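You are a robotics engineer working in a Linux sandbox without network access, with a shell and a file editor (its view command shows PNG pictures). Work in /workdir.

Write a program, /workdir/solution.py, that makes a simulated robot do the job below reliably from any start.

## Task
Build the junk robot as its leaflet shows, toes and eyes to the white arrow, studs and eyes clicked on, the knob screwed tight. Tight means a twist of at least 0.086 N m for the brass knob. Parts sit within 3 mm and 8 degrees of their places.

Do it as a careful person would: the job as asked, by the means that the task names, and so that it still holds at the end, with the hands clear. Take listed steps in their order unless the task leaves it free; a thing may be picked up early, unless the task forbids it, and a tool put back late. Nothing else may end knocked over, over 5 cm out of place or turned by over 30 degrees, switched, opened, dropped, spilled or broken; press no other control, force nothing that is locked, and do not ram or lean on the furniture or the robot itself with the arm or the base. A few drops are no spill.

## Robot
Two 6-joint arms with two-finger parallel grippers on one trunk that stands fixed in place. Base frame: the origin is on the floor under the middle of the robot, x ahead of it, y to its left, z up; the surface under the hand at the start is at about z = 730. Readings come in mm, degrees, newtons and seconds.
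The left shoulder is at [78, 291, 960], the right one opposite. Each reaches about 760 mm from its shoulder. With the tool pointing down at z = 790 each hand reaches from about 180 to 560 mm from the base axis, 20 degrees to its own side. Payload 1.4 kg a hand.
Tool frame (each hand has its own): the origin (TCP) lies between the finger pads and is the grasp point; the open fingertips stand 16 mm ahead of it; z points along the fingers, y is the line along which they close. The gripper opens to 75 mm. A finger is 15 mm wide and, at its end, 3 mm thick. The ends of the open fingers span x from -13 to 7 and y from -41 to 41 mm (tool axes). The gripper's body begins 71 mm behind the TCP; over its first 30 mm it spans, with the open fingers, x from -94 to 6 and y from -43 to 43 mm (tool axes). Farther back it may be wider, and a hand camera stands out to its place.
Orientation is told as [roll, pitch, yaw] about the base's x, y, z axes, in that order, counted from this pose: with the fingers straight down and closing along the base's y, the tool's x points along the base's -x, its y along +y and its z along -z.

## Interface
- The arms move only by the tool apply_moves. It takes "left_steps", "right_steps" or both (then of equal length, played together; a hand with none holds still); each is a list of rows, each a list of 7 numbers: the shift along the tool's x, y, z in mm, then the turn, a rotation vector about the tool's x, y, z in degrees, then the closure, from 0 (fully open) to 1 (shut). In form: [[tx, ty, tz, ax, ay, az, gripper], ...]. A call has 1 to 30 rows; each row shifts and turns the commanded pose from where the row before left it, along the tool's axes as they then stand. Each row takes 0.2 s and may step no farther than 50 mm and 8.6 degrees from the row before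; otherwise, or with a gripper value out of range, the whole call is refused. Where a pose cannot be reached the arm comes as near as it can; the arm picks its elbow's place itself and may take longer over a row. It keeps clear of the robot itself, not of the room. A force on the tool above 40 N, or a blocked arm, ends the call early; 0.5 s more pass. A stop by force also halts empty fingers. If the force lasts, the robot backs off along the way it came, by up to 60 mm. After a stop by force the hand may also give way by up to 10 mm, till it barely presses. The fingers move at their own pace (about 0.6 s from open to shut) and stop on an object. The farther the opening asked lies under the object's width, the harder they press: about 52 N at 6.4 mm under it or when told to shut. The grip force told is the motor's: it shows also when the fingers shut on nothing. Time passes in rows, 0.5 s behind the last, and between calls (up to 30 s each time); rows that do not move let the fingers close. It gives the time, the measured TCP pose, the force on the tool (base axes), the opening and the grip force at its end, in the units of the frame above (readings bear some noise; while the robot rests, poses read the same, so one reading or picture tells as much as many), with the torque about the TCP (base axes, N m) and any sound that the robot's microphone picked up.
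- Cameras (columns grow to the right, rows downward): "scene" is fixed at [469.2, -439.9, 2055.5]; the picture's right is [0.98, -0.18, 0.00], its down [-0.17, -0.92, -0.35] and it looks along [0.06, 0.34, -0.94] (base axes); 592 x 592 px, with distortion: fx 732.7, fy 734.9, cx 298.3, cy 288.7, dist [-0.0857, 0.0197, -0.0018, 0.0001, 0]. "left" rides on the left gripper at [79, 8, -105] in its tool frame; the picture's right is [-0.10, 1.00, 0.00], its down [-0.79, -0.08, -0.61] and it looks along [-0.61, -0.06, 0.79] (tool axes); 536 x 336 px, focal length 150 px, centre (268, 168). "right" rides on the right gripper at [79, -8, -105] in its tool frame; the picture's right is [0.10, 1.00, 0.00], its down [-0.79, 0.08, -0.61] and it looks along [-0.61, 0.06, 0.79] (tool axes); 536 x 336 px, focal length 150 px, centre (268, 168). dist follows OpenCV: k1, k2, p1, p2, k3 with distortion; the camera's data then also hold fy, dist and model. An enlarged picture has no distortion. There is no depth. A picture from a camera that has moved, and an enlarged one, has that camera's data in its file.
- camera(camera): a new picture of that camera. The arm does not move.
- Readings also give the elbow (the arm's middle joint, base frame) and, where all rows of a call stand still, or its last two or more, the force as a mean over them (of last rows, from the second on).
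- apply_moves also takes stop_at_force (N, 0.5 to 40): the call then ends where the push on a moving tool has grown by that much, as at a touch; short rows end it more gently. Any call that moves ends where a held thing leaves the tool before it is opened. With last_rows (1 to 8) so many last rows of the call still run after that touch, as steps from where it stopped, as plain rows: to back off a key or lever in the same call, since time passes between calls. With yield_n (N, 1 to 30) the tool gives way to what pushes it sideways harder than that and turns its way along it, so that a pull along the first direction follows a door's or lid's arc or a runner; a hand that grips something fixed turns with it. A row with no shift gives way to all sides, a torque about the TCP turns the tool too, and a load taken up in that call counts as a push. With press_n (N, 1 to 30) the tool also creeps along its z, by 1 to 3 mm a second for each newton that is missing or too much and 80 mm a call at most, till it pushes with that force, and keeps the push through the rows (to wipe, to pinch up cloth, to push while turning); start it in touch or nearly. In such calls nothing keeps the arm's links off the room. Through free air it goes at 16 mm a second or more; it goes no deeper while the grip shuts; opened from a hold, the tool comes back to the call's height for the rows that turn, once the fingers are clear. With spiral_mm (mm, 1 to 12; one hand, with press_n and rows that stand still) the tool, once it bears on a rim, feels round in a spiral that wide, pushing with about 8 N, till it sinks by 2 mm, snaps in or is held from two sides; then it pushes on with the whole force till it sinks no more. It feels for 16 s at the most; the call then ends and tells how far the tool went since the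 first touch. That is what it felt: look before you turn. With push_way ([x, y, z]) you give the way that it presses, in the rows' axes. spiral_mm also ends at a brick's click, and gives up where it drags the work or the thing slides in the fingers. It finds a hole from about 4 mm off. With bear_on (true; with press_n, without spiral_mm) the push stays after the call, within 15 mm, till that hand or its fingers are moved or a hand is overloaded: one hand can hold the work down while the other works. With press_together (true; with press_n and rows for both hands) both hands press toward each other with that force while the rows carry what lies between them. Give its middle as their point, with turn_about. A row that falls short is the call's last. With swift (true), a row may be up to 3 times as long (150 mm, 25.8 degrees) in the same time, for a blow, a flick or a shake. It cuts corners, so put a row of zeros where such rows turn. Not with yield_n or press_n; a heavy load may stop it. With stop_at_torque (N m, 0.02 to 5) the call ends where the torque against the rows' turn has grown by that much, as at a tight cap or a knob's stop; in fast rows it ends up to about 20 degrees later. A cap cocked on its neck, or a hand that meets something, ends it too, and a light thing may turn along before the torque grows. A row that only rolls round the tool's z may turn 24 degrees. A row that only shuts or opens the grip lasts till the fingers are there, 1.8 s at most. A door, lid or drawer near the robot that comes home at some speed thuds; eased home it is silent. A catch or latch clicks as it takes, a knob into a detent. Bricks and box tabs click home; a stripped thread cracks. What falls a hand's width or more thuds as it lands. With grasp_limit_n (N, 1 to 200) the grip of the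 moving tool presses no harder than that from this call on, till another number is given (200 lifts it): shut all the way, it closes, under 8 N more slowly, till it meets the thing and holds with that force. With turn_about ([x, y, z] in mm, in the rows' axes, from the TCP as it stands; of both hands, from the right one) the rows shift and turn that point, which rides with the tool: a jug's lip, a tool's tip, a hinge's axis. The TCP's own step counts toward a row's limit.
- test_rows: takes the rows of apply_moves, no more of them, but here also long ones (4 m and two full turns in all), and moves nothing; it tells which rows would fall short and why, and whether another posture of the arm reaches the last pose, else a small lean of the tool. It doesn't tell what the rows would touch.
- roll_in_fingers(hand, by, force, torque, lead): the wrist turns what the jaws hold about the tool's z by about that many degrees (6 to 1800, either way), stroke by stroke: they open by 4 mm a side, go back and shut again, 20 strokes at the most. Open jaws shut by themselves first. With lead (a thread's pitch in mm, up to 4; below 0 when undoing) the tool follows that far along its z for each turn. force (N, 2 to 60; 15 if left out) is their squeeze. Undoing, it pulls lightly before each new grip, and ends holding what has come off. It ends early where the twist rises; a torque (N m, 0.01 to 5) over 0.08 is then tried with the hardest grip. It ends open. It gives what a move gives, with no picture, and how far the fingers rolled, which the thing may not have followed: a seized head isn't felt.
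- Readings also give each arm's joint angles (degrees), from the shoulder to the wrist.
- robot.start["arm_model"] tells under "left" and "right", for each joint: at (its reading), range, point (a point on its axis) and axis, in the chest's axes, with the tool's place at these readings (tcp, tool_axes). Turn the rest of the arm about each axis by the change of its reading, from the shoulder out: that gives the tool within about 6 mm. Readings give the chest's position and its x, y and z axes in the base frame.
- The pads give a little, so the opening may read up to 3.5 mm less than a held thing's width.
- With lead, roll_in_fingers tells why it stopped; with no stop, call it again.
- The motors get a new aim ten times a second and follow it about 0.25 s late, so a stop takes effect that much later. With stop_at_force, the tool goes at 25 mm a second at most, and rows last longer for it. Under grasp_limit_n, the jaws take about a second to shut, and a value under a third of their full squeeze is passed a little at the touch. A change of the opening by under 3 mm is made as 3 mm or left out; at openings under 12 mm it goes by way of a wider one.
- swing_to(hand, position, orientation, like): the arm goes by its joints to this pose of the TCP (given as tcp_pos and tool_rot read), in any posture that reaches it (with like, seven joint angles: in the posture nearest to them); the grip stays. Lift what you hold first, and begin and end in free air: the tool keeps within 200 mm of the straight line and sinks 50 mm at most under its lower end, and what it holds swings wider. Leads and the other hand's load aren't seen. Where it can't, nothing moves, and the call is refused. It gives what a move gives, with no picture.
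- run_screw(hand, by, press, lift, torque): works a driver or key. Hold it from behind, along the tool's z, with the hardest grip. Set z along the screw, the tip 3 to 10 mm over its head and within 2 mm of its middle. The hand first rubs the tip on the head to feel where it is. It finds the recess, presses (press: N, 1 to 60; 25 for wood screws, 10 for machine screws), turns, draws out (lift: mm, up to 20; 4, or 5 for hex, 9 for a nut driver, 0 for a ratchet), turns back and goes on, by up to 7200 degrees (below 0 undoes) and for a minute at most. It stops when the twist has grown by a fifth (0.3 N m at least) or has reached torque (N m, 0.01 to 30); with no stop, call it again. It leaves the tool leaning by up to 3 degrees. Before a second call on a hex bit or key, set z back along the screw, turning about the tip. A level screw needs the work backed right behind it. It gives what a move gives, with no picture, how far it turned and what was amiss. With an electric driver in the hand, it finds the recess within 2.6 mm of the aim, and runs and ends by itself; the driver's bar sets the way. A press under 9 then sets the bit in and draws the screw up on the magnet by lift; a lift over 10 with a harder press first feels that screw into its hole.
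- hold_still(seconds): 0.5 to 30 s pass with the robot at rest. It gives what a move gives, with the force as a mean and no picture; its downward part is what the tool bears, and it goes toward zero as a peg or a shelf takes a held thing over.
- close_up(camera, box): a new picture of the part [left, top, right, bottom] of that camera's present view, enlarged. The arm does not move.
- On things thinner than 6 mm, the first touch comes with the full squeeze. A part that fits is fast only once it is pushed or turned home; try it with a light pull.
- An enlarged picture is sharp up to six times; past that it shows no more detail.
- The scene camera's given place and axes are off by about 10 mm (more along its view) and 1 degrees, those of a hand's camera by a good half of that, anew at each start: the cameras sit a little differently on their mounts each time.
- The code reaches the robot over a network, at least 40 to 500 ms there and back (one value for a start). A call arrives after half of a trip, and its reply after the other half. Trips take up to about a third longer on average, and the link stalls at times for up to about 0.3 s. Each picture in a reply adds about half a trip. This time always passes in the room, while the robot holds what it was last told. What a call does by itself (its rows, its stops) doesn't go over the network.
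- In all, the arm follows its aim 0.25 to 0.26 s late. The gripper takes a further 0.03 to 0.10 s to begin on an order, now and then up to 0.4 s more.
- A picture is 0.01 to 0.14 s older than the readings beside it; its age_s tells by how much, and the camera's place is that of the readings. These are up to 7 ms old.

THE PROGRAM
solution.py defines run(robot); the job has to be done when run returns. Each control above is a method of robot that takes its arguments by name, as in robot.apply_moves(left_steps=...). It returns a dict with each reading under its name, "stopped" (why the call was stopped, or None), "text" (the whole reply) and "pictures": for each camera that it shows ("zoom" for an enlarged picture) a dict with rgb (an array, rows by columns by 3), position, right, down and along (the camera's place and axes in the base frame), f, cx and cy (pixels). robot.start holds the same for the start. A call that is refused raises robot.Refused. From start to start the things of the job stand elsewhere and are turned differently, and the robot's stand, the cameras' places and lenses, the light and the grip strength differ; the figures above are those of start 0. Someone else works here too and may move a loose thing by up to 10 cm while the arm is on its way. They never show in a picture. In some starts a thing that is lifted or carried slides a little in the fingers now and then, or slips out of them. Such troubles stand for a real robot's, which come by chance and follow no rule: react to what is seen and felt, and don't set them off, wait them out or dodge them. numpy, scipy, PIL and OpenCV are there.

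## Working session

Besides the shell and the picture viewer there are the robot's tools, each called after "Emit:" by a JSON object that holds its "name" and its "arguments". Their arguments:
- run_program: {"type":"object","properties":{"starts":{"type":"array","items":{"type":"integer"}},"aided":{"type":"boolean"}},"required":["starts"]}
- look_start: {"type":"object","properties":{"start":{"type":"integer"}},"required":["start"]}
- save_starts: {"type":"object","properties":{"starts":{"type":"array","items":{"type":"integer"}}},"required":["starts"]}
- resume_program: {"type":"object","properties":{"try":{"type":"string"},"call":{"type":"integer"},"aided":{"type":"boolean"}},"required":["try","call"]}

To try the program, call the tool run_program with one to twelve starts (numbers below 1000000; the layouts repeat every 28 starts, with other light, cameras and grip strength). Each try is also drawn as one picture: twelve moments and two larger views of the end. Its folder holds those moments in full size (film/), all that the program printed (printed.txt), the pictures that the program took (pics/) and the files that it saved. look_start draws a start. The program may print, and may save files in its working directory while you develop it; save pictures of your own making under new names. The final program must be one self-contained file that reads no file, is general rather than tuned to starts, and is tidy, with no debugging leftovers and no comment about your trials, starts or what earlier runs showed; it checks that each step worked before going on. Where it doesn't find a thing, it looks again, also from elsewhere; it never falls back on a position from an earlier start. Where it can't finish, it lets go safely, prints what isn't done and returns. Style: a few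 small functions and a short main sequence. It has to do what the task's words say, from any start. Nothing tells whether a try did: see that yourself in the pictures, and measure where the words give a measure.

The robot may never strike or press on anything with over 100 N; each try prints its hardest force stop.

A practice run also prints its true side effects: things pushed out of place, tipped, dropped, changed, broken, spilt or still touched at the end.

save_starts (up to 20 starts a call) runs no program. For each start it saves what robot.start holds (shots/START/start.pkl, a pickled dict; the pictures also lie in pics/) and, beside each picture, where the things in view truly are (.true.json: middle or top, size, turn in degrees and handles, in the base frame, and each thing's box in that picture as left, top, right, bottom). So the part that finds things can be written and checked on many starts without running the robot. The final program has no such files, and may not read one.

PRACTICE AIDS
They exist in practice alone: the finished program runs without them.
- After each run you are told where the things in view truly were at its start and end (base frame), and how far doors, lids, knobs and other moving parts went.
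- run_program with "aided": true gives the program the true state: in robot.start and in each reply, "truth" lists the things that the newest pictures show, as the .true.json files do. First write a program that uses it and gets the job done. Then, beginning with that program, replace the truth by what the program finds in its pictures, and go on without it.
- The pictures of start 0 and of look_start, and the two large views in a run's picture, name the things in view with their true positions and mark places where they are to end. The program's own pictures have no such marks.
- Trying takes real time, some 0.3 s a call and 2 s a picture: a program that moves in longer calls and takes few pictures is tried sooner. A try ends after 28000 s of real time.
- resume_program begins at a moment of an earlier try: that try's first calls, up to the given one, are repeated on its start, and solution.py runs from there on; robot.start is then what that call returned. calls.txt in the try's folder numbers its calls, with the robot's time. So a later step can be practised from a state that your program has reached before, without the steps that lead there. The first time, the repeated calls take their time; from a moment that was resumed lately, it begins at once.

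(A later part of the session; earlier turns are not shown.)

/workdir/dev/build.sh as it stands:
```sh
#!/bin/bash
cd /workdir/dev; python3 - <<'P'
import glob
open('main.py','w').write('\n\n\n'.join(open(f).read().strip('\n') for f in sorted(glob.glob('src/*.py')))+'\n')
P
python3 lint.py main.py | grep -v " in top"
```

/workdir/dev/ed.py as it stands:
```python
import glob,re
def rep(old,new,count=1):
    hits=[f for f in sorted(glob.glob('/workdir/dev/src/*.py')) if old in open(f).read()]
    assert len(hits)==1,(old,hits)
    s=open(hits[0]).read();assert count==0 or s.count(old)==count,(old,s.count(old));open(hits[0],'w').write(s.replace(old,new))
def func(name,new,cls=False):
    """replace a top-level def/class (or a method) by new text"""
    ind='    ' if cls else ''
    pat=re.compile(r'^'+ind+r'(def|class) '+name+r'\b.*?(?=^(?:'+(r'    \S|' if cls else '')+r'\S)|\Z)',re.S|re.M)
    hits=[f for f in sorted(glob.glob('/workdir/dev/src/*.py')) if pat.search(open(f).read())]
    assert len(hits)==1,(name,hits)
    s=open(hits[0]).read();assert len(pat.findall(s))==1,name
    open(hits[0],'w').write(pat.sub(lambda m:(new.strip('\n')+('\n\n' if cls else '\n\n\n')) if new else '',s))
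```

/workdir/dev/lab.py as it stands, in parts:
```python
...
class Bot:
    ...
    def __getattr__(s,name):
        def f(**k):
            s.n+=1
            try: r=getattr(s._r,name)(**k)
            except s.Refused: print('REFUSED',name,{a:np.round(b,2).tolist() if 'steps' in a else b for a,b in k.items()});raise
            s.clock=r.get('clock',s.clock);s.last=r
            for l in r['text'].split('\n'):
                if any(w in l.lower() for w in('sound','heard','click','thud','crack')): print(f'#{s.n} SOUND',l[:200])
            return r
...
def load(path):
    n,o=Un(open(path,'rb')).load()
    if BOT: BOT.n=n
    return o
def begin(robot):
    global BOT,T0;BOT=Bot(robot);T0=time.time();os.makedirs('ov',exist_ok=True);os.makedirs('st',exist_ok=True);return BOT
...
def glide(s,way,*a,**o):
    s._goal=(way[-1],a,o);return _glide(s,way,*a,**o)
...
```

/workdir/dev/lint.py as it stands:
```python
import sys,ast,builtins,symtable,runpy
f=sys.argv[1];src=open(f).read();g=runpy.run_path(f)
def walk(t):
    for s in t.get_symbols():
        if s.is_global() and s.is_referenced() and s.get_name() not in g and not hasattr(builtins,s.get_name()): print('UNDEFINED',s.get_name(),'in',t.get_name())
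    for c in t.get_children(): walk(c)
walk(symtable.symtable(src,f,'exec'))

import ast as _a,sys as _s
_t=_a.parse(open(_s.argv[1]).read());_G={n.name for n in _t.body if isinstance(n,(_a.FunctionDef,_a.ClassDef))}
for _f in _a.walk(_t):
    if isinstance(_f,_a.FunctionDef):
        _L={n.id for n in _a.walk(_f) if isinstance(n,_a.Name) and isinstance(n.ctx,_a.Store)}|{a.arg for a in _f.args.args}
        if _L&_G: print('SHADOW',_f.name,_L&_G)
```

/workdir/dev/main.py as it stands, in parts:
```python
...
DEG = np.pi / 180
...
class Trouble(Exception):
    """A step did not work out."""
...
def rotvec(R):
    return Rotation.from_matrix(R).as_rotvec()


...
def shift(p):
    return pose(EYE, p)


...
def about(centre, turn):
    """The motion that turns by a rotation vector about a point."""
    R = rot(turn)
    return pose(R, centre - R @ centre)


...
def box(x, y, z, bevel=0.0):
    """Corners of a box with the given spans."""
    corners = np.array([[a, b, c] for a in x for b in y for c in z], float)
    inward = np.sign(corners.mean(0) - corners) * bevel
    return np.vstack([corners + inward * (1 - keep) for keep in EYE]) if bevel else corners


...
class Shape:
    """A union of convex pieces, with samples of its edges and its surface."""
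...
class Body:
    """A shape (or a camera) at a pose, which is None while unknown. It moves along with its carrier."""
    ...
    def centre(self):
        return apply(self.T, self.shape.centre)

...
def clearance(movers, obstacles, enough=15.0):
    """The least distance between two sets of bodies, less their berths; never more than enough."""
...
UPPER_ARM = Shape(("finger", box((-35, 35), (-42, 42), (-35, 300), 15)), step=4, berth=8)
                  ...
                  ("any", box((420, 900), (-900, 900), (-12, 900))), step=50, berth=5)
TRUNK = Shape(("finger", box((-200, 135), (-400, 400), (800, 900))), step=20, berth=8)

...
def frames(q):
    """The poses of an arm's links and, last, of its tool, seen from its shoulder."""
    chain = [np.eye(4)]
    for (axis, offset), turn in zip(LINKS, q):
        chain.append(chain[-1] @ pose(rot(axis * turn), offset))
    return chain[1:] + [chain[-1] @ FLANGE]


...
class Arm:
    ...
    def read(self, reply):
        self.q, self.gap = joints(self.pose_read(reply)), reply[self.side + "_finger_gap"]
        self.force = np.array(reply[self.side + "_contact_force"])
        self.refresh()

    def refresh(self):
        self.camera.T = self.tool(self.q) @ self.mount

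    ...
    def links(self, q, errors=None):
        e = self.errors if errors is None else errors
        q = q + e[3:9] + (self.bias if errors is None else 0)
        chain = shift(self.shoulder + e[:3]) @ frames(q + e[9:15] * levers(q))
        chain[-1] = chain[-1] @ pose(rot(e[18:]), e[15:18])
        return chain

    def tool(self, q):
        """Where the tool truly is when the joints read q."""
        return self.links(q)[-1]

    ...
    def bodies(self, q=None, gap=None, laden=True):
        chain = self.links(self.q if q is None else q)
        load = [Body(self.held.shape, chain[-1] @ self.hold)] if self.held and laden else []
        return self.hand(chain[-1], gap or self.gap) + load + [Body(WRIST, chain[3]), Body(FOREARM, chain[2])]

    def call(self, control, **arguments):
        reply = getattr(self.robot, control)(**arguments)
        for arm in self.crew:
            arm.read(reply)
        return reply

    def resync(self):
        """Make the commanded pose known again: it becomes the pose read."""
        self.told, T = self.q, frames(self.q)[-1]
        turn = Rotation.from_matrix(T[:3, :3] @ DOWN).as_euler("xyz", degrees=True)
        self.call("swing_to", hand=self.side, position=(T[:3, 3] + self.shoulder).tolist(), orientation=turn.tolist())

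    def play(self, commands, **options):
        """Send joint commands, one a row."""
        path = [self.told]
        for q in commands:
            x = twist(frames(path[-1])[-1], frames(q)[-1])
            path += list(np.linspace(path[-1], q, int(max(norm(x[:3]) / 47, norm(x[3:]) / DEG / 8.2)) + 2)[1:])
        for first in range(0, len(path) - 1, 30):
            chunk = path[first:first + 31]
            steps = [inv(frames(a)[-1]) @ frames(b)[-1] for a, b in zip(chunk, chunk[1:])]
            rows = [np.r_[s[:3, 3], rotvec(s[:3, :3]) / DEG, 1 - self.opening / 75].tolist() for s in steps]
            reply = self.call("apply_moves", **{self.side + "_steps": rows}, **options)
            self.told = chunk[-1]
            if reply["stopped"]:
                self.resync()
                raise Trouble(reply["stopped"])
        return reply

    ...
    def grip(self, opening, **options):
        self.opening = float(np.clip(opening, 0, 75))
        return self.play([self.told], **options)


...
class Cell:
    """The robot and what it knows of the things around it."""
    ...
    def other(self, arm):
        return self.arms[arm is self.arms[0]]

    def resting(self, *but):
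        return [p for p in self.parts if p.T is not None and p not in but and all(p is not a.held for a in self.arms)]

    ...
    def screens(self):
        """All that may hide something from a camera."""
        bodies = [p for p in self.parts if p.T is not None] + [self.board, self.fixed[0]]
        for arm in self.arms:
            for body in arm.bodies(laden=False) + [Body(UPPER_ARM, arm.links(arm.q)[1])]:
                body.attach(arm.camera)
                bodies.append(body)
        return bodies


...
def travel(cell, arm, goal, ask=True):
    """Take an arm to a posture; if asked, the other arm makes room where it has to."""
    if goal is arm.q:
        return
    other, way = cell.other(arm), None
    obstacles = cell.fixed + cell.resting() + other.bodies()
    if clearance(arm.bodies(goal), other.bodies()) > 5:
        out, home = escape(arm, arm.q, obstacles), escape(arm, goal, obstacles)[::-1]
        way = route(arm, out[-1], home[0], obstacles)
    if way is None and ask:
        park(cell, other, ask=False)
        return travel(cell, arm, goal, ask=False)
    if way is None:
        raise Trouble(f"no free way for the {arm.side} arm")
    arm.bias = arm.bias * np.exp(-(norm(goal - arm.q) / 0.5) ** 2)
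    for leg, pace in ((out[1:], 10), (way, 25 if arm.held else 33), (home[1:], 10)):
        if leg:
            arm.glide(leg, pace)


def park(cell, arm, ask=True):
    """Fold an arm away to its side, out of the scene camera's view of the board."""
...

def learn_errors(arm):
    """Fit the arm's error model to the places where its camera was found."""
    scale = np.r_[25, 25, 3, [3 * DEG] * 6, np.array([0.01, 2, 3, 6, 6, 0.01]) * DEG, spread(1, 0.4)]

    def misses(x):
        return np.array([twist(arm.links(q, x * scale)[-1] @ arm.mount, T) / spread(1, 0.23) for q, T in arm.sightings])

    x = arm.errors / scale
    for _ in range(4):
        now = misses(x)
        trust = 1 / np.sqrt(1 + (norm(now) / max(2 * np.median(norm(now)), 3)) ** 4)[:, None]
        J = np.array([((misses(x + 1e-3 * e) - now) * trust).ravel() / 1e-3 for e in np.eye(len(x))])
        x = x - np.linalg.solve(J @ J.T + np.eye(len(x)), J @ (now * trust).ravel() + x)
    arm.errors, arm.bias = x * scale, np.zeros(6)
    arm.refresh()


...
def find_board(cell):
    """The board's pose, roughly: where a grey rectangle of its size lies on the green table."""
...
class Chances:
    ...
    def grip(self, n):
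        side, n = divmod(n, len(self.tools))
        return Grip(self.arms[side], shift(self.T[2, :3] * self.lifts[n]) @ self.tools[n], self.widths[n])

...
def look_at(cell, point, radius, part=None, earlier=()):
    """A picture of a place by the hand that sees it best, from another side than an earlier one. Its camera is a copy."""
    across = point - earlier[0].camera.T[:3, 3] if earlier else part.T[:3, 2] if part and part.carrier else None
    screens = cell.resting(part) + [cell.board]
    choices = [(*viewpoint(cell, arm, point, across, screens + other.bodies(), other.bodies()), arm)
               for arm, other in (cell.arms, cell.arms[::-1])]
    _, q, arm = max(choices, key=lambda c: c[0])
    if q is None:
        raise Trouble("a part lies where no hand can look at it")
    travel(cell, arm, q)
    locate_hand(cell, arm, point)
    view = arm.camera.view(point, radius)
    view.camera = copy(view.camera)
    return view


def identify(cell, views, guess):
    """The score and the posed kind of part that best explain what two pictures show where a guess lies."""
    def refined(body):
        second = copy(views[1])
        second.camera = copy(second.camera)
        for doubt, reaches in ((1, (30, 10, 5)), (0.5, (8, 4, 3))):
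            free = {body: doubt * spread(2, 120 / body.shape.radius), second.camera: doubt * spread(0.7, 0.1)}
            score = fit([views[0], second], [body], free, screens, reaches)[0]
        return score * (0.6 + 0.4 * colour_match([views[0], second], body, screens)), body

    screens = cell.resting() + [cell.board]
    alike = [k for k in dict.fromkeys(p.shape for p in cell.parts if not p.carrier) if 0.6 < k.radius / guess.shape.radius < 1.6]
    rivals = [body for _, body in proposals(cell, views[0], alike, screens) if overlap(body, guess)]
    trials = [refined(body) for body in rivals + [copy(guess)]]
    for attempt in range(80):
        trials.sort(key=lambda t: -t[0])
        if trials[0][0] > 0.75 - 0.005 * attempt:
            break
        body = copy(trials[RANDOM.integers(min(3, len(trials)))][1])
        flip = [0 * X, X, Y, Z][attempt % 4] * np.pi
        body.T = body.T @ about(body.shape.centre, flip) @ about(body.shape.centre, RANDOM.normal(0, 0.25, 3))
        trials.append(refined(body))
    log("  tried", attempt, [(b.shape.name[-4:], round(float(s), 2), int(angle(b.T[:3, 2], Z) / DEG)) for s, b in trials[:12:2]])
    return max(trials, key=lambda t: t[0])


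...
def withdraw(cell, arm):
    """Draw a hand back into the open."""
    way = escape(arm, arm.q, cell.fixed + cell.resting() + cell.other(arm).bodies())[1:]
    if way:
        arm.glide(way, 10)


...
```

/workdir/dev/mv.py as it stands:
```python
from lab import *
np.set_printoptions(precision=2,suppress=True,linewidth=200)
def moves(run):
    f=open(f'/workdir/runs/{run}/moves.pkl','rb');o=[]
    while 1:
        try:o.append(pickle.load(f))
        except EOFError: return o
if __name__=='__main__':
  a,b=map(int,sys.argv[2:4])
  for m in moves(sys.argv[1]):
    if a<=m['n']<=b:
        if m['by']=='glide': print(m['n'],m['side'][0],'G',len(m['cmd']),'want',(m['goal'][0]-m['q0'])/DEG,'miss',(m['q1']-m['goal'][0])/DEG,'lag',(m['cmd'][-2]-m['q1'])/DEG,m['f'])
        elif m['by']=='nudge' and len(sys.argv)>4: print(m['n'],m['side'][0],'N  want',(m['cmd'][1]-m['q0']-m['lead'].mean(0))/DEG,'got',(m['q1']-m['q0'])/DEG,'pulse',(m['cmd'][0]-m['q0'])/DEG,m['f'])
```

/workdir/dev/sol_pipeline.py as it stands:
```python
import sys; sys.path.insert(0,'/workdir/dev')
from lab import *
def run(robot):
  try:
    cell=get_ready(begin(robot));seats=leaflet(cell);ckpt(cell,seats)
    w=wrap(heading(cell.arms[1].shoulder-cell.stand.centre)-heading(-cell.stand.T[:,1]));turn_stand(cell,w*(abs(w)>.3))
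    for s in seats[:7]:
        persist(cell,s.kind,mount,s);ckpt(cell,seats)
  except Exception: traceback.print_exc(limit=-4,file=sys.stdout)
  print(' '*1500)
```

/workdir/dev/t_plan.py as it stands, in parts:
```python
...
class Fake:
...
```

View /workdir/runs/019_start9/film.png

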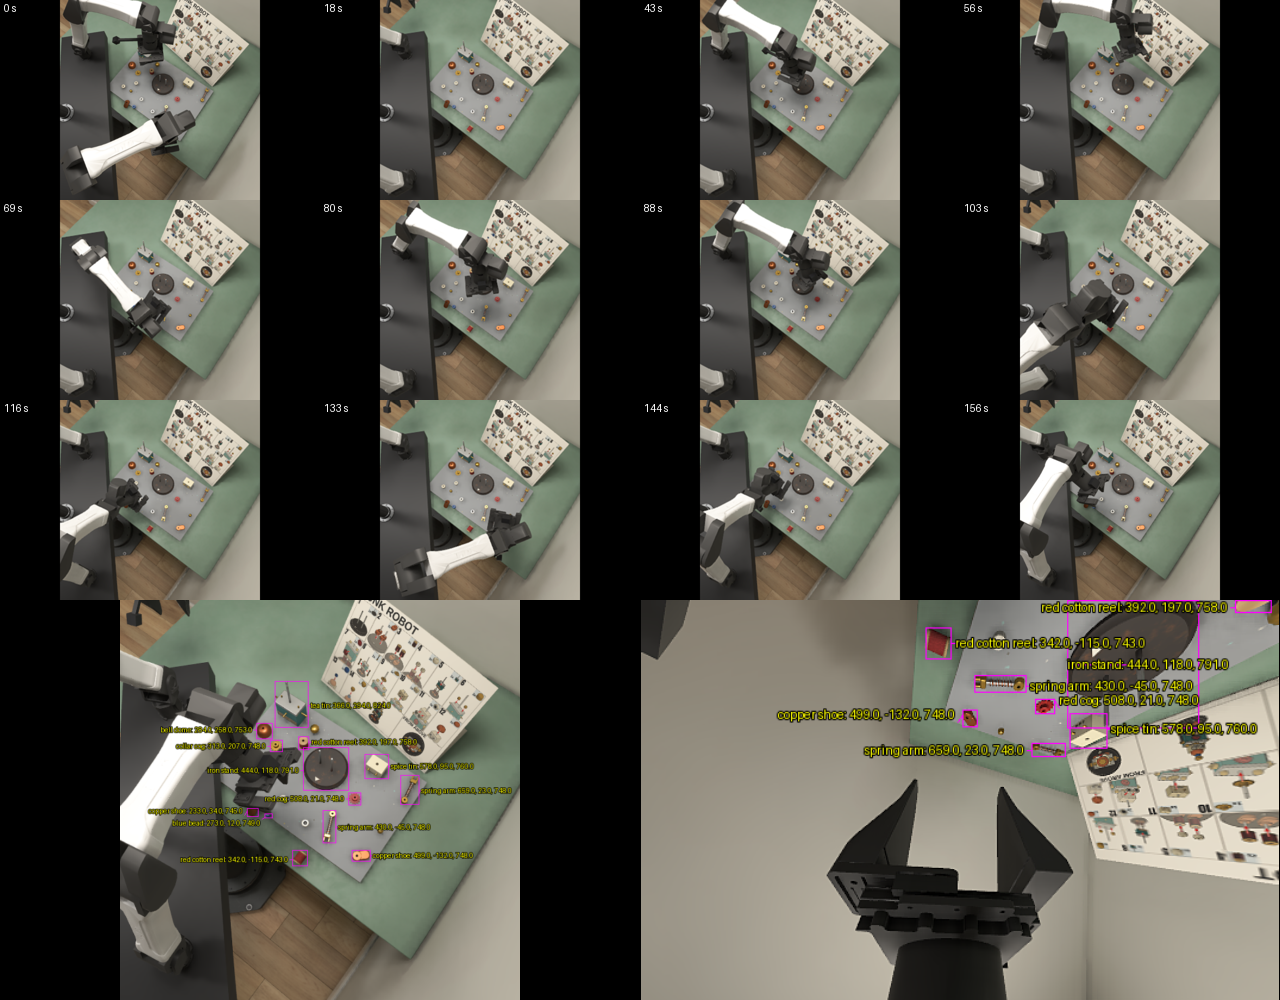

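```bash
cd /workdir; cp solution.py dev/sol_pipeline.py; cat > solution.py <<'E'
import sys; sys.path.insert(0,'/workdir/dev')
from lab import *
def run(robot):
    bot=begin(robot);cell=Cell(bot);find_board(cell);out=[]
    for arm in cell.arms: arm.resync()
    for arm in cell.arms[::-1]:
        park(cell,cell.other(arm))
        travel(cell,arm,np.array([-40*arm.sign,30,5,40,0,0])*DEG)
        n=0
        while n<150:
            q=RANDOM.uniform([20,10,-50,-20,-80,-110],[90,90,70,80,80,110])*DEG*[-arm.sign,1,1,1,1,1]
            c=clearance(arm.bodies(q),cell.fixed[:1],120)
            if not -15<c<100 or arm.tool(q)[2,3]<735 or RANDOM.uniform(0,110)<c: continue
            n+=1
            path=np.linspace(arm.told,q,12)
            steps=[inv(frames(a)[-1])@frames(b)[-1] for a,b in zip(path,path[1:])]
            rows=[np.r_[s[:3,3],rotvec(s[:3,:3])/DEG,0].tolist() for s in steps]
            r=bot.test_rows(**{arm.side+'_steps':rows})
            out.append((arm.side,q,[clearance([b],cell.fixed[:1],200) for b in arm.bodies(q)],r['text']))
    pickle.dump(out,open('probe.pkl','wb'))
E
```

```text
(no output)
```

Emit:
{"name": "run_program", "arguments": {"starts": [9]}}

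```text
start 9: the program ran to its end; ended at 70 s after 308 calls; force stops 0; side effects: none; picture: runs/020_start9/film.png
truly, at the start (base frame, mm): iron stand middle [444.0, 118.0, 791.0], turned -44.0 degrees; copper shoe middle [233.0, 34.0, 745.0], turned -37.0 degrees; red cotton reel middle [392.0, 197.0, 758.0], turned -131.0 degrees; china bead middle [226.0, 135.0, 749.0], turned 162.0 degrees; copper shoe middle [499.0, -132.0, 748.0], turned 91.0 degrees; red cotton reel middle [342.0, -115.0, 743.0], turned 136.0 degrees; china bead middle [298.0, 143.0, 749.0], turned -46.0 degrees; tea tin middle [366.0, 294.0, 824.0], turned -44.0 degrees; spring arm middle [430.0, -45.0, 748.0], turned -21.0 degrees; spring arm middle [659.0, 23.0, 748.0], turned 143.0 degrees; red cog middle [508.0, 21.0, 748.0], turned -23.0 degrees; collar cog middle [313.0, 207.0, 748.0], turned -20.0 degrees; spice tin middle [578.0, 95.0, 760.0], turned -44.0 degrees; bell dome middle [284.0, 258.0, 753.0], turned -44.0 degrees; blue bead middle [273.0, 12.0, 749.0], turned -75.0 degrees; shoulder stud middle [264.0, 104.0, 748.0], turned 163.0 degrees
truly, at the end (base frame, mm): iron stand middle [444.0, 118.0, 791.0], turned -44.0 degrees; copper shoe middle [233.0, 34.0, 745.0], turned -37.0 degrees; red cotton reel middle [392.0, 197.0, 758.0], turned -131.0 degrees; china bead middle [226.0, 135.0, 749.0], turned 162.0 degrees; copper shoe middle [499.0, -132.0, 748.0], turned 91.0 degrees; red cotton reel middle [342.0, -115.0, 743.0], turned 136.0 degrees; china bead middle [298.0, 143.0, 749.0], turned -46.0 degrees; tea tin middle [366.0, 294.0, 824.0], turned -44.0 degrees; spring arm middle [430.0, -45.0, 748.0], turned -21.0 degrees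; spring arm middle [659.0, 23.0, 748.0], turned 143.0 degrees; red cog middle [508.0, 21.0, 748.0], turned -23.0 degrees; collar cog middle [313.0, 207.0, 748.0], turned -20.0 degrees; spice tin middle [578.0, 95.0, 760.0], turned -44.0 degrees; bell dome middle [284.0, 258.0, 753.0], turned -44.0 degrees; blue bead middle [273.0, 12.0, 749.0], turned -75.0 degrees; shoulder stud middle [264.0, 104.0, 748.0], turned 163.0 degrees
```

```bash
cd /workdir/dev; python3 - <<'E'
from mv import *
import re,collections
o=pickle.load(open('/workdir/runs/020_start9/probe.pkl','rb'))
C=collections.Counter(re.sub(r'[\d.]+','N',t[3])[:230] for t in o)
for k,v in C.most_common(12): print(v,k)
bad=[t for t in o if 'short' in t[3] and 'no row' not in t[3].lower()]
bad.sort(key=lambda t:-min(t[2]))
for t in bad[:14]: print(t[0],(t[1]/DEG).round(),np.round(t[2]),t[3][:160])
E
```

```text
214 every row is in reach
8 left hand would fall short: row N, N (row N: the arm would meet the robot's body; short by N mm and N degrees; no clear posture reaches the last pose from here)
6 right hand would fall short: row N, N (row N: the arm would meet the robot's body; short by N mm and N degrees; no clear posture reaches the last pose from here)
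5 left hand would fall short: row N (row N: the arm would meet the robot's body; short by N mm and N degrees; no clear posture reaches the last pose from here; it does with the tool turned by [-N, N, -N] degrees about the base axes)
4 right hand would fall short: row N, N (row N: the arm would meet the other arm; short by N mm and N degrees; no clear posture reaches the last pose from here)
4 right hand would fall short: row N (row N: the arm would meet the other arm; short by N mm and N degrees; no clear posture reaches the last pose from here; it does with the tool turned by [-N, N, N] degrees about the base axes)
4 right hand would fall short: row N, N, N (row N: the arm would meet the robot's body; short by N mm and N degrees; no clear posture reaches the last pose from here; it does with the tool turned by [N, N, -N] degrees about the base
4 left hand would fall short: row N (row N: the arm would meet the robot's body; short by N mm and N degrees; no clear posture reaches the last pose from here; it does with the tool turned by [-N, N, N] degrees about the base axes)
4 left hand would fall short: row N, N, N, N, N, N (row N: the arm would meet the robot's body; short by N mm and N degrees; no clear posture reaches the last pose from here)
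3 right hand would fall short: row N (row N: the arm would meet the robot's body; short by N mm and N degrees; no clear posture reaches the last pose from here)
3 left hand would fall short: row N (row N: the arm would meet the robot's body; short by N mm and N degrees; no clear posture reaches the last pose from here)
2 right hand would fall short: row N (row N: the arm would meet the other arm; short by N mm and N degrees; no clear posture reaches the last pose from here; it does with the tool turned by [N, N, N] degrees about the base axes)
left [ -86.   49.  -42.   25.   38. -108.] [ 96. 167. 123. 166. 149. 163. 171.] left hand would fall short: row 9, 10, 11 (row 9: the arm would meet the other arm; short by 23.0 mm and 5.0 degrees; no clear posture reaches the last pose fro
right [80. 17.  4. -3. 27. -8.] [153. 152. 170. 124.  88. 200. 194.] right hand would fall short: row 10, 11 (row 10: the arm would meet the other arm; short by 17.0 mm and 3.0 degrees; no clear posture reaches the last pose from
right [ 86.  16.  17. -18.  34.  48.] [166.  99. 113. 117.  87. 155. 144.] right hand would fall short: row 10, 11 (row 10: the arm would meet the other arm; short by 31.0 mm and 5.0 degrees; no clear posture reaches the last pose from
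right [ 83.  35. -33.  45.  -8.  33.] [107.  85. 140. 140. 113. 200. 200.] right hand would fall short: row 11 (row 11: the arm would meet the other arm; short by 28.0 mm and 2.0 degrees; no clear posture reaches the last pose from her
left [ -75.   47.  -37.   39.  -41. -102.] [ 72. 117.  75. 162. 200. 141. 165.] left hand would fall short: row 11 (row 11: the arm would meet the other arm; short by 41.0 mm and 8.0 degrees; no clear posture reaches the last pose from here
right [ 88.  57. -37.  -7.  -2.  99.] [151.  70.  75. 127. 126. 105.  88.] right hand would fall short: row 8, 9, 10, 11 (row 8: the arm would meet the other arm; short by 10.0 mm and 2.0 degrees; no clear posture reaches the last pose
left [-89.  13.   6.  39. -32. -36.] [ 59. 111. 113. 151. 132. 178. 200.] left hand would fall short: row 11 (row 11: the arm would meet the robot's body; short by 20.0 mm and 2.0 degrees; no clear posture reaches the last pose from h
left [-81.  36. -22.  42. -79.  32.] [114. 144. 120.  86.  50. 156. 184.] left hand would fall short: row 10, 11 (row 10: the arm would meet the other arm; short by 7.0 mm and 2.0 degrees; no clear posture reaches the last pose from h
right [  84.   47.  -47.   62.   32. -101.] [ 46.  89. 104. 126. 111. 176. 200.] right hand would fall short: row 10, 11 (row 10: the arm would meet the other arm; short by 29.0 mm and 8.0 degrees; no clear posture reaches the last pose from
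right [ 84.  29. -21.  66.  21.  -2.] [ 69.  41. 111. 138. 118. 187. 200.] right hand would fall short: row 11 (row 11: the arm would meet the other arm; short by 5.0 mm and 1.0 degrees; no clear posture reaches the last pose from here
right [ 88.  53. -39.  54. -75.  10.] [ 39. 108.  54.  58.  42.  97. 131.] right hand would fall short: row 11 (row 11: the arm would meet the other arm; short by 33.0 mm and 6.0 degrees; no clear posture reaches the last pose from her
right [ 86.  34. -24.  71.  24.  38.] [ 68.  37.  96. 151. 151. 170. 200.] right hand would fall short: row 11 (row 11: the arm would meet the other arm; short by 20.0 mm and 2.0 degrees; no clear posture reaches the last pose from her
right [ 84.  47. -38.  41. -41.  34.] [ 50.  72.  88.  63.  34. 146. 170.] right hand would fall short: row 11 (row 11: the arm would meet the other arm; short by 13.0 mm and 2.0 degrees; no clear posture reaches the last pose from her
right [ 85.  37. -16.   5. -36.  19.] [ 89.  89. 109.  69.  34. 150. 150.] right hand would fall short: row 11 (row 11: the arm would meet the other arm; short by 16.0 mm and 2.0 degrees; no clear posture reaches the last pose from her
```

```bash
cd /workdir/dev; python3 - <<'E'
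from mv import *
from t_plan import Fake
o=pickle.load(open('/workdir/runs/020_start9/probe.pkl','rb'))
cell=Cell(Fake(9))
for a in cell.arms: a.q=np.array([75*a.sign,-25,25,70,0,0])*DEG;a.refresh()
A={a.side:a for a in cell.arms}
body=[t for t in o if "robot's body" in t[3]];body.sort(key=lambda t:-min(t[2]))
for t in body[:24]:
    a=A[t[0]];k=np.argmin(t[2]);print(t[0],(t[1]/DEG).round(),np.round(t[2]),a.bodies(t[1])[k].centre.round(),t[3][24:90])
ok=[t for t in o if "every" in t[3]];ok.sort(key=lambda t:min(t[2]))
print()
for t in ok[:16]:
    a=A[t[0]];k=np.argmin(t[2]);print(t[0],(t[1]/DEG).round(),np.round(t[2]),a.bodies(t[1])[k].centre.round())
def oc(t):
    a=A[t[0]];b=cell.other(a)
    return [round(clearance(a.bodies(t[1]),[x],200)) for x in [b.bodies()[-1],Body(UPPER_ARM,b.links(b.q)[1])]]
print(sorted([oc(t) for t in o if 'other arm' in t[3]],key=min))
print(sorted([oc(t) for t in ok],key=min)[:20])
E
```

```text
left [-89.  13.   6.  39. -32. -36.] [ 59. 111. 113. 151. 132. 178. 200.] [  33. -120.  998.] rt: row 11 (row 11: the arm would meet the robot's body; short by 
left [-87.  30.  -2.  75. -45. -76.] [ 37.  31.  33. 117. 180.  87. 137.] [ -25. -112.  953.] rt: row 10, 11 (row 10: the arm would meet the robot's body; short
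right [ 30.  37.  46.  45. -22. -65.] [ 21.  97.  23.  87. 116.  54.  62.] [ 164. -275.  797.] ort: row 11 (row 11: the arm would meet the robot's body; short by
left [-29.  55.  39.  26.  62.  -7.] [131.  77.  75.  39.  15.  72.  80.] [184. 282. 833.] rt: row 11 (row 11: the arm would meet the robot's body; short by 
right [ 48.  24.  55. -15.  20. -90.] [ 26.  77.  22. 106. 174.  26.  14.] [ 189. -156. 1088.] ort: row 11 (row 11: the arm would meet the robot's body; short by
left [-54.  32.   9.  47. -49.  57.] [ 71.  11.  44.  99. 112.  90.  93.] [164. -53. 919.] rt: row 11 (row 11: the arm would meet the robot's body; short by 
left [-78.  43. -13.  66. -74. -23.] [ 11.  82.  12.  86. 114.  54.  97.] [  25. -123.  928.] rt: row 6, 7, 8, 9, 10, 11 (row 6: the arm would meet the robot's 
right [ 62.  73. -43.  41.  61. -25.] [ 10.  65.  62. 100.  92. 107.  58.] [184. 231. 860.] ort: row 11 (row 11: the arm would meet the robot's body; short by
left [-33.  49.  25.  73.  52. -87.] [ 84. 126.  85.  46.  10.  98. 103.] [179. 181. 815.] rt: row 10, 11 (row 10: the arm would meet the robot's body; short
right [ 53.  32.  25.  43.  27. -57.] [  9.  74.  20.  82. 104.  61.  60.] [151. -31. 834.] ort: row 11 (row 11: the arm would meet the robot's body; short by
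right [49. 86.  5. 77. 63. 44.] [66.  9. 12. 26. 18. 43. 63.] [  85. -108.  731.] ort: row 10, 11 (row 10: the arm would meet the robot's body; shor
right [  72.   61.  -21.    3.   26. -101.] [ 11.  13.   8.  94. 175.  24.  13.] [220. 228. 909.] ort: row 11 (row 11: the arm would meet the robot's body; short by
left [-24.  30.  47.  28. -75.  79.] [73.  7. 39. 66. 58. 85. 72.] [175.  97. 879.] rt: row 10, 11 (row 10: the arm would meet the robot's body; short
right [47. 60. -7. 73. 55.  5.] [  7.  11.  72.  70.  46. 130.  93.] [212.  78. 839.] ort: row 10, 11 (row 10: the arm would meet the robot's body; shor
right [ 48.  27.  17.  74.  49. -53.] [  7.   9.  35.  57.  48.  77. 100.] [137. -27. 962.] ort: row 11 (row 11: the arm would meet the robot's body; short by
left [-42.  32.  44.  71.  40.  21.] [103.   6.  22.  56.  83.  22.  48.] [162. 279. 861.] rt: row 11 (row 11: the arm would meet the robot's body; short by 
left [-53.  32.  22.  27.  14. -51.] [116. 114.  92.  38.   6.  78.  66.] [172.  20. 859.] rt: row 11 (row 11: the arm would meet the robot's body; short by 
right [  80.   38.    6.  -13.   75. -100.] [ 5. 91. 21. 37. 28. 48. 63.] [  9. 190. 938.] ort: row 9, 10, 11 (row 9: the arm would meet the robot's body; sh
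left [-64.  67. -25.  -4. -18. -79.] [103. 111.  96.  40.   5.  70.  42.] [ 171. -241.  865.] rt: row 11 (row 11: the arm would meet the robot's body; short by 
left [-70.  51.  -5.  15. -17.  38.] [85.  6.  4. 67. 98. 22. 21.] [ 217. -165.  903.] rt: row 11 (row 11: the arm would meet the robot's body; short by 
right [ 68.  15.  38.  18. -51. 105.] [111.  62.  26.  19.   3.  31.  78.] [169.  60. 866.] ort: row 10, 11 (row 10: the arm would meet the robot's body; shor
right [ 46.  44.  43.  22. -71.  30.] [109. 115.  47.  28.   3.  37.  34.] [ 167. -238.  807.] ort: row 10, 11 (row 10: the arm would meet the robot's body; shor
right [ 25.  22.  41.  66. -16. 102.] [65.  2. 30. 48. 23. 77. 90.] [ 175. -278.  880.] ort: row 11 (row 11: the arm would meet the robot's body; short by
left [-24.  81.  16.  78. -54. -76.] [  2.  77.  22.  85. 121.  83. 119.] [145. 147. 785.] rt: row 9, 10, 11 (row 9: the arm would meet the robot's body; sho

right [ 79.  32.  14. -13.  16. -88.] [-15.  26.   2.  43.  94.  52.  69.] [116. 217. 891.]
right [ 75.  71. -27.  19. -45. -25.] [ 88. 151.   7.  78.  80.  -7. -14.] [161.  74. 994.]
right [ 66.  36.  40.  -6. -44. -48.] [ 78. 134.  -5.  71.  84. -13. -11.] [192.  -1. 921.]
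left [-62.  25.  54. -11.  78. -82.] [ 98. 143.  -5.  66.  55. -12.  10.] [189.  59. 947.]
right [ 71.  51.  11. -14. -31. -54.] [ 81. 133.  13.  96. 135.   1. -11.] [ 167.    2. 1040.]
right [ 76.  11.  45.  -4. -25. -56.] [-10.  45. -11.  32.  76.  36.  74.] [154.   9. 969.]
left [-77.  37. -10.  54.  61. -47.] [ 79.  65.  40.  13.  -9.  90. 127.] [145. -51. 925.]
right [ 87.  18.  38.   4. -72. -17.] [10. 62. -9. 12.  5. 21. 65.] [108.  27. 968.]
left [-59.  35.  49.  -2.  45.  87.] [114.  68.   4.  91. 138.  -0.  -8.] [ 178.  107. 1060.]
left [-81.  22.  18. -14.  43.  -9.] [ 80.  53.  61.  24.  -8. 104. 110.] [152. -89. 925.]
right [ 33.  33.  67. -10. -78. -46.] [ 50. 121.  15.  24.  15.  14.  -7.] [ 214. -200. 1053.]
right [34. 18. 46. 57. 69. 91.] [ 17.  -6.  -1.  58. 109.  48.  65.] [ 118. -105.  938.]
right [69. 28. 12. 44. 49. 97.] [  4.  -6.  -2.  79. 145.  61. 102.] [ 80.  52. 919.]
left [-76.  54. -36.  74.  -2.  84.] [  7.  -4.  17.  53. 130.  77. 112.] [ 156. -116.  889.]
left [-47.  30.  14.  71. -24. -99.] [ -3.  51.  37.  62.  61.  91. 105.] [177.  81. 904.]
left [-73.  18.  20.   0. -17.  -7.] [ 37.  15.  40.  23.  -3. 102. 121.] [137. -40. 928.]
[[9, -51], [0, -51], [-4, -50], [-42, -50], [-22, -47], [6, -47], [11, -46], [15, -44], [17, -44], [29, -43], [39, -42], [-33, -38], [-13, -33], [-6, -33], [-12, -30], [-19, -25], [20, -22], [-12, -16], [18, -13], [109, -12]]
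[[10, -24], [3, -2], [33, -1], [57, 0], [34, 1], [24, 2], [43, 3], [85, 4], [65, 5], [57, 7], [40, 8], [91, 9], [24, 10], [66, 11], [14, 11], [19, 11], [35, 12], [153, 19], [69, 22], [32, 28]]
```

```bash
cd /workdir/dev; grep ckpt ../runs/019_start0/printed.txt; cat > /tmp/e.py <<'E'
from ed import *
rep('''TRUNK = Shape(("finger", box((-200, 135), (-400, 400), (800, 900))), step=20, berth=8)''',
'''TRUNK = Shape(("finger", box((-200, 135), (-400, 400), (780, 900))),
              ("finger", box((-200, 40), (-120, 120), (900, 1050))), step=20, berth=26)''')
rep('''            if reply["stopped"]:
                self.resync()
                raise Trouble(reply["stopped"])
''','''            if reply["stopped"] or "short by" in reply["text"]:
                self.resync()
                raise Trouble(reply["stopped"] or f"the {self.side} arm falls short")
''')
rep('''        reply = getattr(self.robot, control)(**arguments)
''','''        try:
            reply = getattr(self.robot, control)(**arguments)
        except self.robot.Refused as refusal:
            raise Trouble(refusal) from None
''')
rep('''    def call(self, control''','''    def whole(self, laden=True):
        return self.bodies(laden=laden) + [Body(UPPER_ARM, self.links(self.q)[1])]

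    def call(self, control''')
rep('''arm.bodies(laden=False) + [Body(UPPER_ARM, arm.links(arm.q)[1])]:''','''arm.whole(laden=False):''')
rep('''    obstacles = cell.fixed + cell.resting() + other.bodies()
    if clearance(arm.bodies(goal), other.bodies()) > 5:''','''    obstacles = cell.fixed + cell.resting() + other.whole()
    if clearance(arm.bodies(goal), other.whole()) > 5:''')
rep('''screens + other.bodies(), other.bodies())''','''screens + other.bodies(), other.whole())''')
rep('''cell.other(arm).bodies())[1:]''','''cell.other(arm).whole())[1:]''')
rep('''            learn_errors(arm)
''','''            learn_errors(arm)
            cell.fixed[0].T = about(arm.shoulder, Z * arm.errors[3] / 2) @ shift(arm.errors[:3])
''')
rep('for attempt in range(80):','for attempt in range(50):')
rep('0.75 - 0.005 * attempt','0.7 - 0.006 * attempt')
E
python3 /tmp/e.py 2>&1 | tail -3 || true; PYTHONPATH=. python3 /tmp/e.py; ./build.sh
python3 - <<'E'
s=open('/workdir/dev/lab.py').read()
s=s.replace("('sound','heard','click','thud','crack')","('sound','heard','click','thud','crack','short','meet')")
open('/workdir/dev/lab.py','w').write(s)
E
cat > ../solution.py <<'E'
import sys; sys.path.insert(0,'/workdir/dev')
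from lab import *
def run(robot):
    bot=begin(robot);cell=Cell(bot);find_board(cell);out=[]
    for arm in cell.arms: arm.resync()
    park(cell,cell.arms[0]);arm=cell.arms[1]
    try: arm.glide([np.array([53,32,25,43,27,-57])*DEG])
    except Trouble as t: print('T',t)
    print(arm.q/DEG)
    print(arm.grip(30)['text']);print(bot.last.keys())
E
```

```text
== ckpt 106 clock 182 cpu 31 real 150
== ckpt 157 clock 259 cpu 36 real 216
== ckpt 227 clock 369 cpu 41 real 299
== ckpt 278 clock 458 cpu 45 real 370
== ckpt 320 clock 515 cpu 48 real 413
  File "/tmp/e.py", line 1, in <module>
    from ed import *
ModuleNotFoundError: No module named 'ed'
```

Emit:
{"name": "run_program", "arguments": {"starts": [9], "aided": true}}

```text
start 9: the program ran to its end; ended at 14 s after 6 calls; force stops 0; side effects: none; picture: runs/021_start9/film.png
truly, at the start (base frame, mm): iron stand middle [444.0, 118.0, 791.0], turned -44.0 degrees; copper shoe middle [233.0, 34.0, 745.0], turned -37.0 degrees; red cotton reel middle [392.0, 197.0, 758.0], turned -131.0 degrees; china bead middle [226.0, 135.0, 749.0], turned 162.0 degrees; copper shoe middle [499.0, -132.0, 748.0], turned 91.0 degrees; red cotton reel middle [342.0, -115.0, 743.0], turned 136.0 degrees; china bead middle [298.0, 143.0, 749.0], turned -46.0 degrees; tea tin middle [366.0, 294.0, 824.0], turned -44.0 degrees; spring arm middle [430.0, -45.0, 748.0], turned -21.0 degrees; spring arm middle [659.0, 23.0, 748.0], turned 143.0 degrees; red cog middle [508.0, 21.0, 748.0], turned -23.0 degrees; collar cog middle [313.0, 207.0, 748.0], turned -20.0 degrees; spice tin middle [578.0, 95.0, 760.0], turned -44.0 degrees; bell dome middle [284.0, 258.0, 753.0], turned -44.0 degrees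; blue bead middle [273.0, 12.0, 749.0], turned -75.0 degrees; shoulder stud middle [264.0, 104.0, 748.0], turned 163.0 degrees
truly, at the end (base frame, mm): iron stand middle [444.0, 118.0, 791.0], turned -44.0 degrees; copper shoe middle [233.0, 34.0, 745.0], turned -37.0 degrees; red cotton reel middle [392.0, 197.0, 758.0], turned -131.0 degrees; china bead middle [226.0, 135.0, 749.0], turned 162.0 degrees; copper shoe middle [499.0, -132.0, 748.0], turned 91.0 degrees; red cotton reel middle [342.0, -115.0, 743.0], turned 136.0 degrees; china bead middle [298.0, 143.0, 749.0], turned -46.0 degrees; tea tin middle [366.0, 294.0, 824.0], turned -44.0 degrees; spring arm middle [430.0, -45.0, 748.0], turned -21.0 degrees; spring arm middle [659.0, 23.0, 748.0], turned 143.0 degrees; red cog middle [508.0, 21.0, 748.0], turned -23.0 degrees; collar cog middle [313.0, 207.0, 748.0], turned -20.0 degrees; spice tin middle [578.0, 95.0, 760.0], turned -44.0 degrees; bell dome middle [284.0, 258.0, 753.0], turned -44.0 degrees; blue bead middle [273.0, 12.0, 749.0], turned -75.0 degrees; shoulder stud middle [264.0, 104.0, 748.0], turned 163.0 degrees
#4 SOUND right hand out of reach, approached as far as the arm can: row 20 (row 20: the arm would meet the robot's body; short by 10.0 mm and 4.0 degrees)
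T the right arm falls short
[ 50.03  31.52  22.57  45.43  24.51 -50.36]
clock: 13.5
left_tcp_pos: [109.2, 487.1, 1019.6]
left_tool_rot: [-0.2, -20.4, 74.9]
left_contact_force: [-0.4, -0.5, -0.1]
left_mean force: [0.05, -0.83, -0.55]
left_moment: [0.01, 0.0, -0.03]
left_finger_gap: 75.0
left_grasp_force: 0.1
left_joint angles: [-75.5, -25.5, 0.0, 115.0, 70.1, 89.6, -0.5]
left_elbow: [37.0, 209.2, 1198.1]
right_tcp_pos: [212.5, -58.5, 790.4]
right_tool_rot: [23.4, -12.1, 95.8]
right_contact_force: [-1.0, -1.3, 0.2]
right_mean force: [0.07, -0.66, 0.25]
right_moment: [0.02, 0.02, 0.03]
right_finger_gap: 29.6
right_grasp_force: 0.2
right_joint angles: [50.0, 31.5, 0.0, 112.6, 45.4, 65.4, -50.4]
right_elbow: [162.0, -179.0, 1185.1]
right joints allow a turn about the tool's z of: [180.0, -50.0]
chest position: [-0.1, -0.0, 959.9]
chest axes: [[1.0, 0.0, 0.0], [0.0, 1.0, 0.0], [0.0, 0.0, 1.0]]
dict_keys(['stopped', 'text', 'clock', 'left_tcp_pos', 'left_tool_rot', 'left_contact_force', 'left_mean force', 'left_moment', 'left_finger_gap', 'left_grasp_force', 'left_joint angles', 'left_elbow', 'right_tcp_pos', 'right_tool_rot', 'right_contact_force', 'right_mean force', 'right_moment', 'right_finger_gap', 'right_grasp_force', 'right_joint angles', 'right_elbow', "right joints allow a turn about the tool's z of", 'chest position', 'chest axes', 'truth', 'pictures'])
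```

```bash
cd /workdir; cp dev/sol_pipeline.py solution.py; cd dev; timeout 500 python3 smoke.py 0 0 3 | tail -3
```

```text
#179   gap 25.88 26 [0 0 0]
#182   work [0.9 0.9] [ -0.74  -0.16 -70.35] [ 0.08  0.14 -0.  ] [0 0 0]
smoke ok
```

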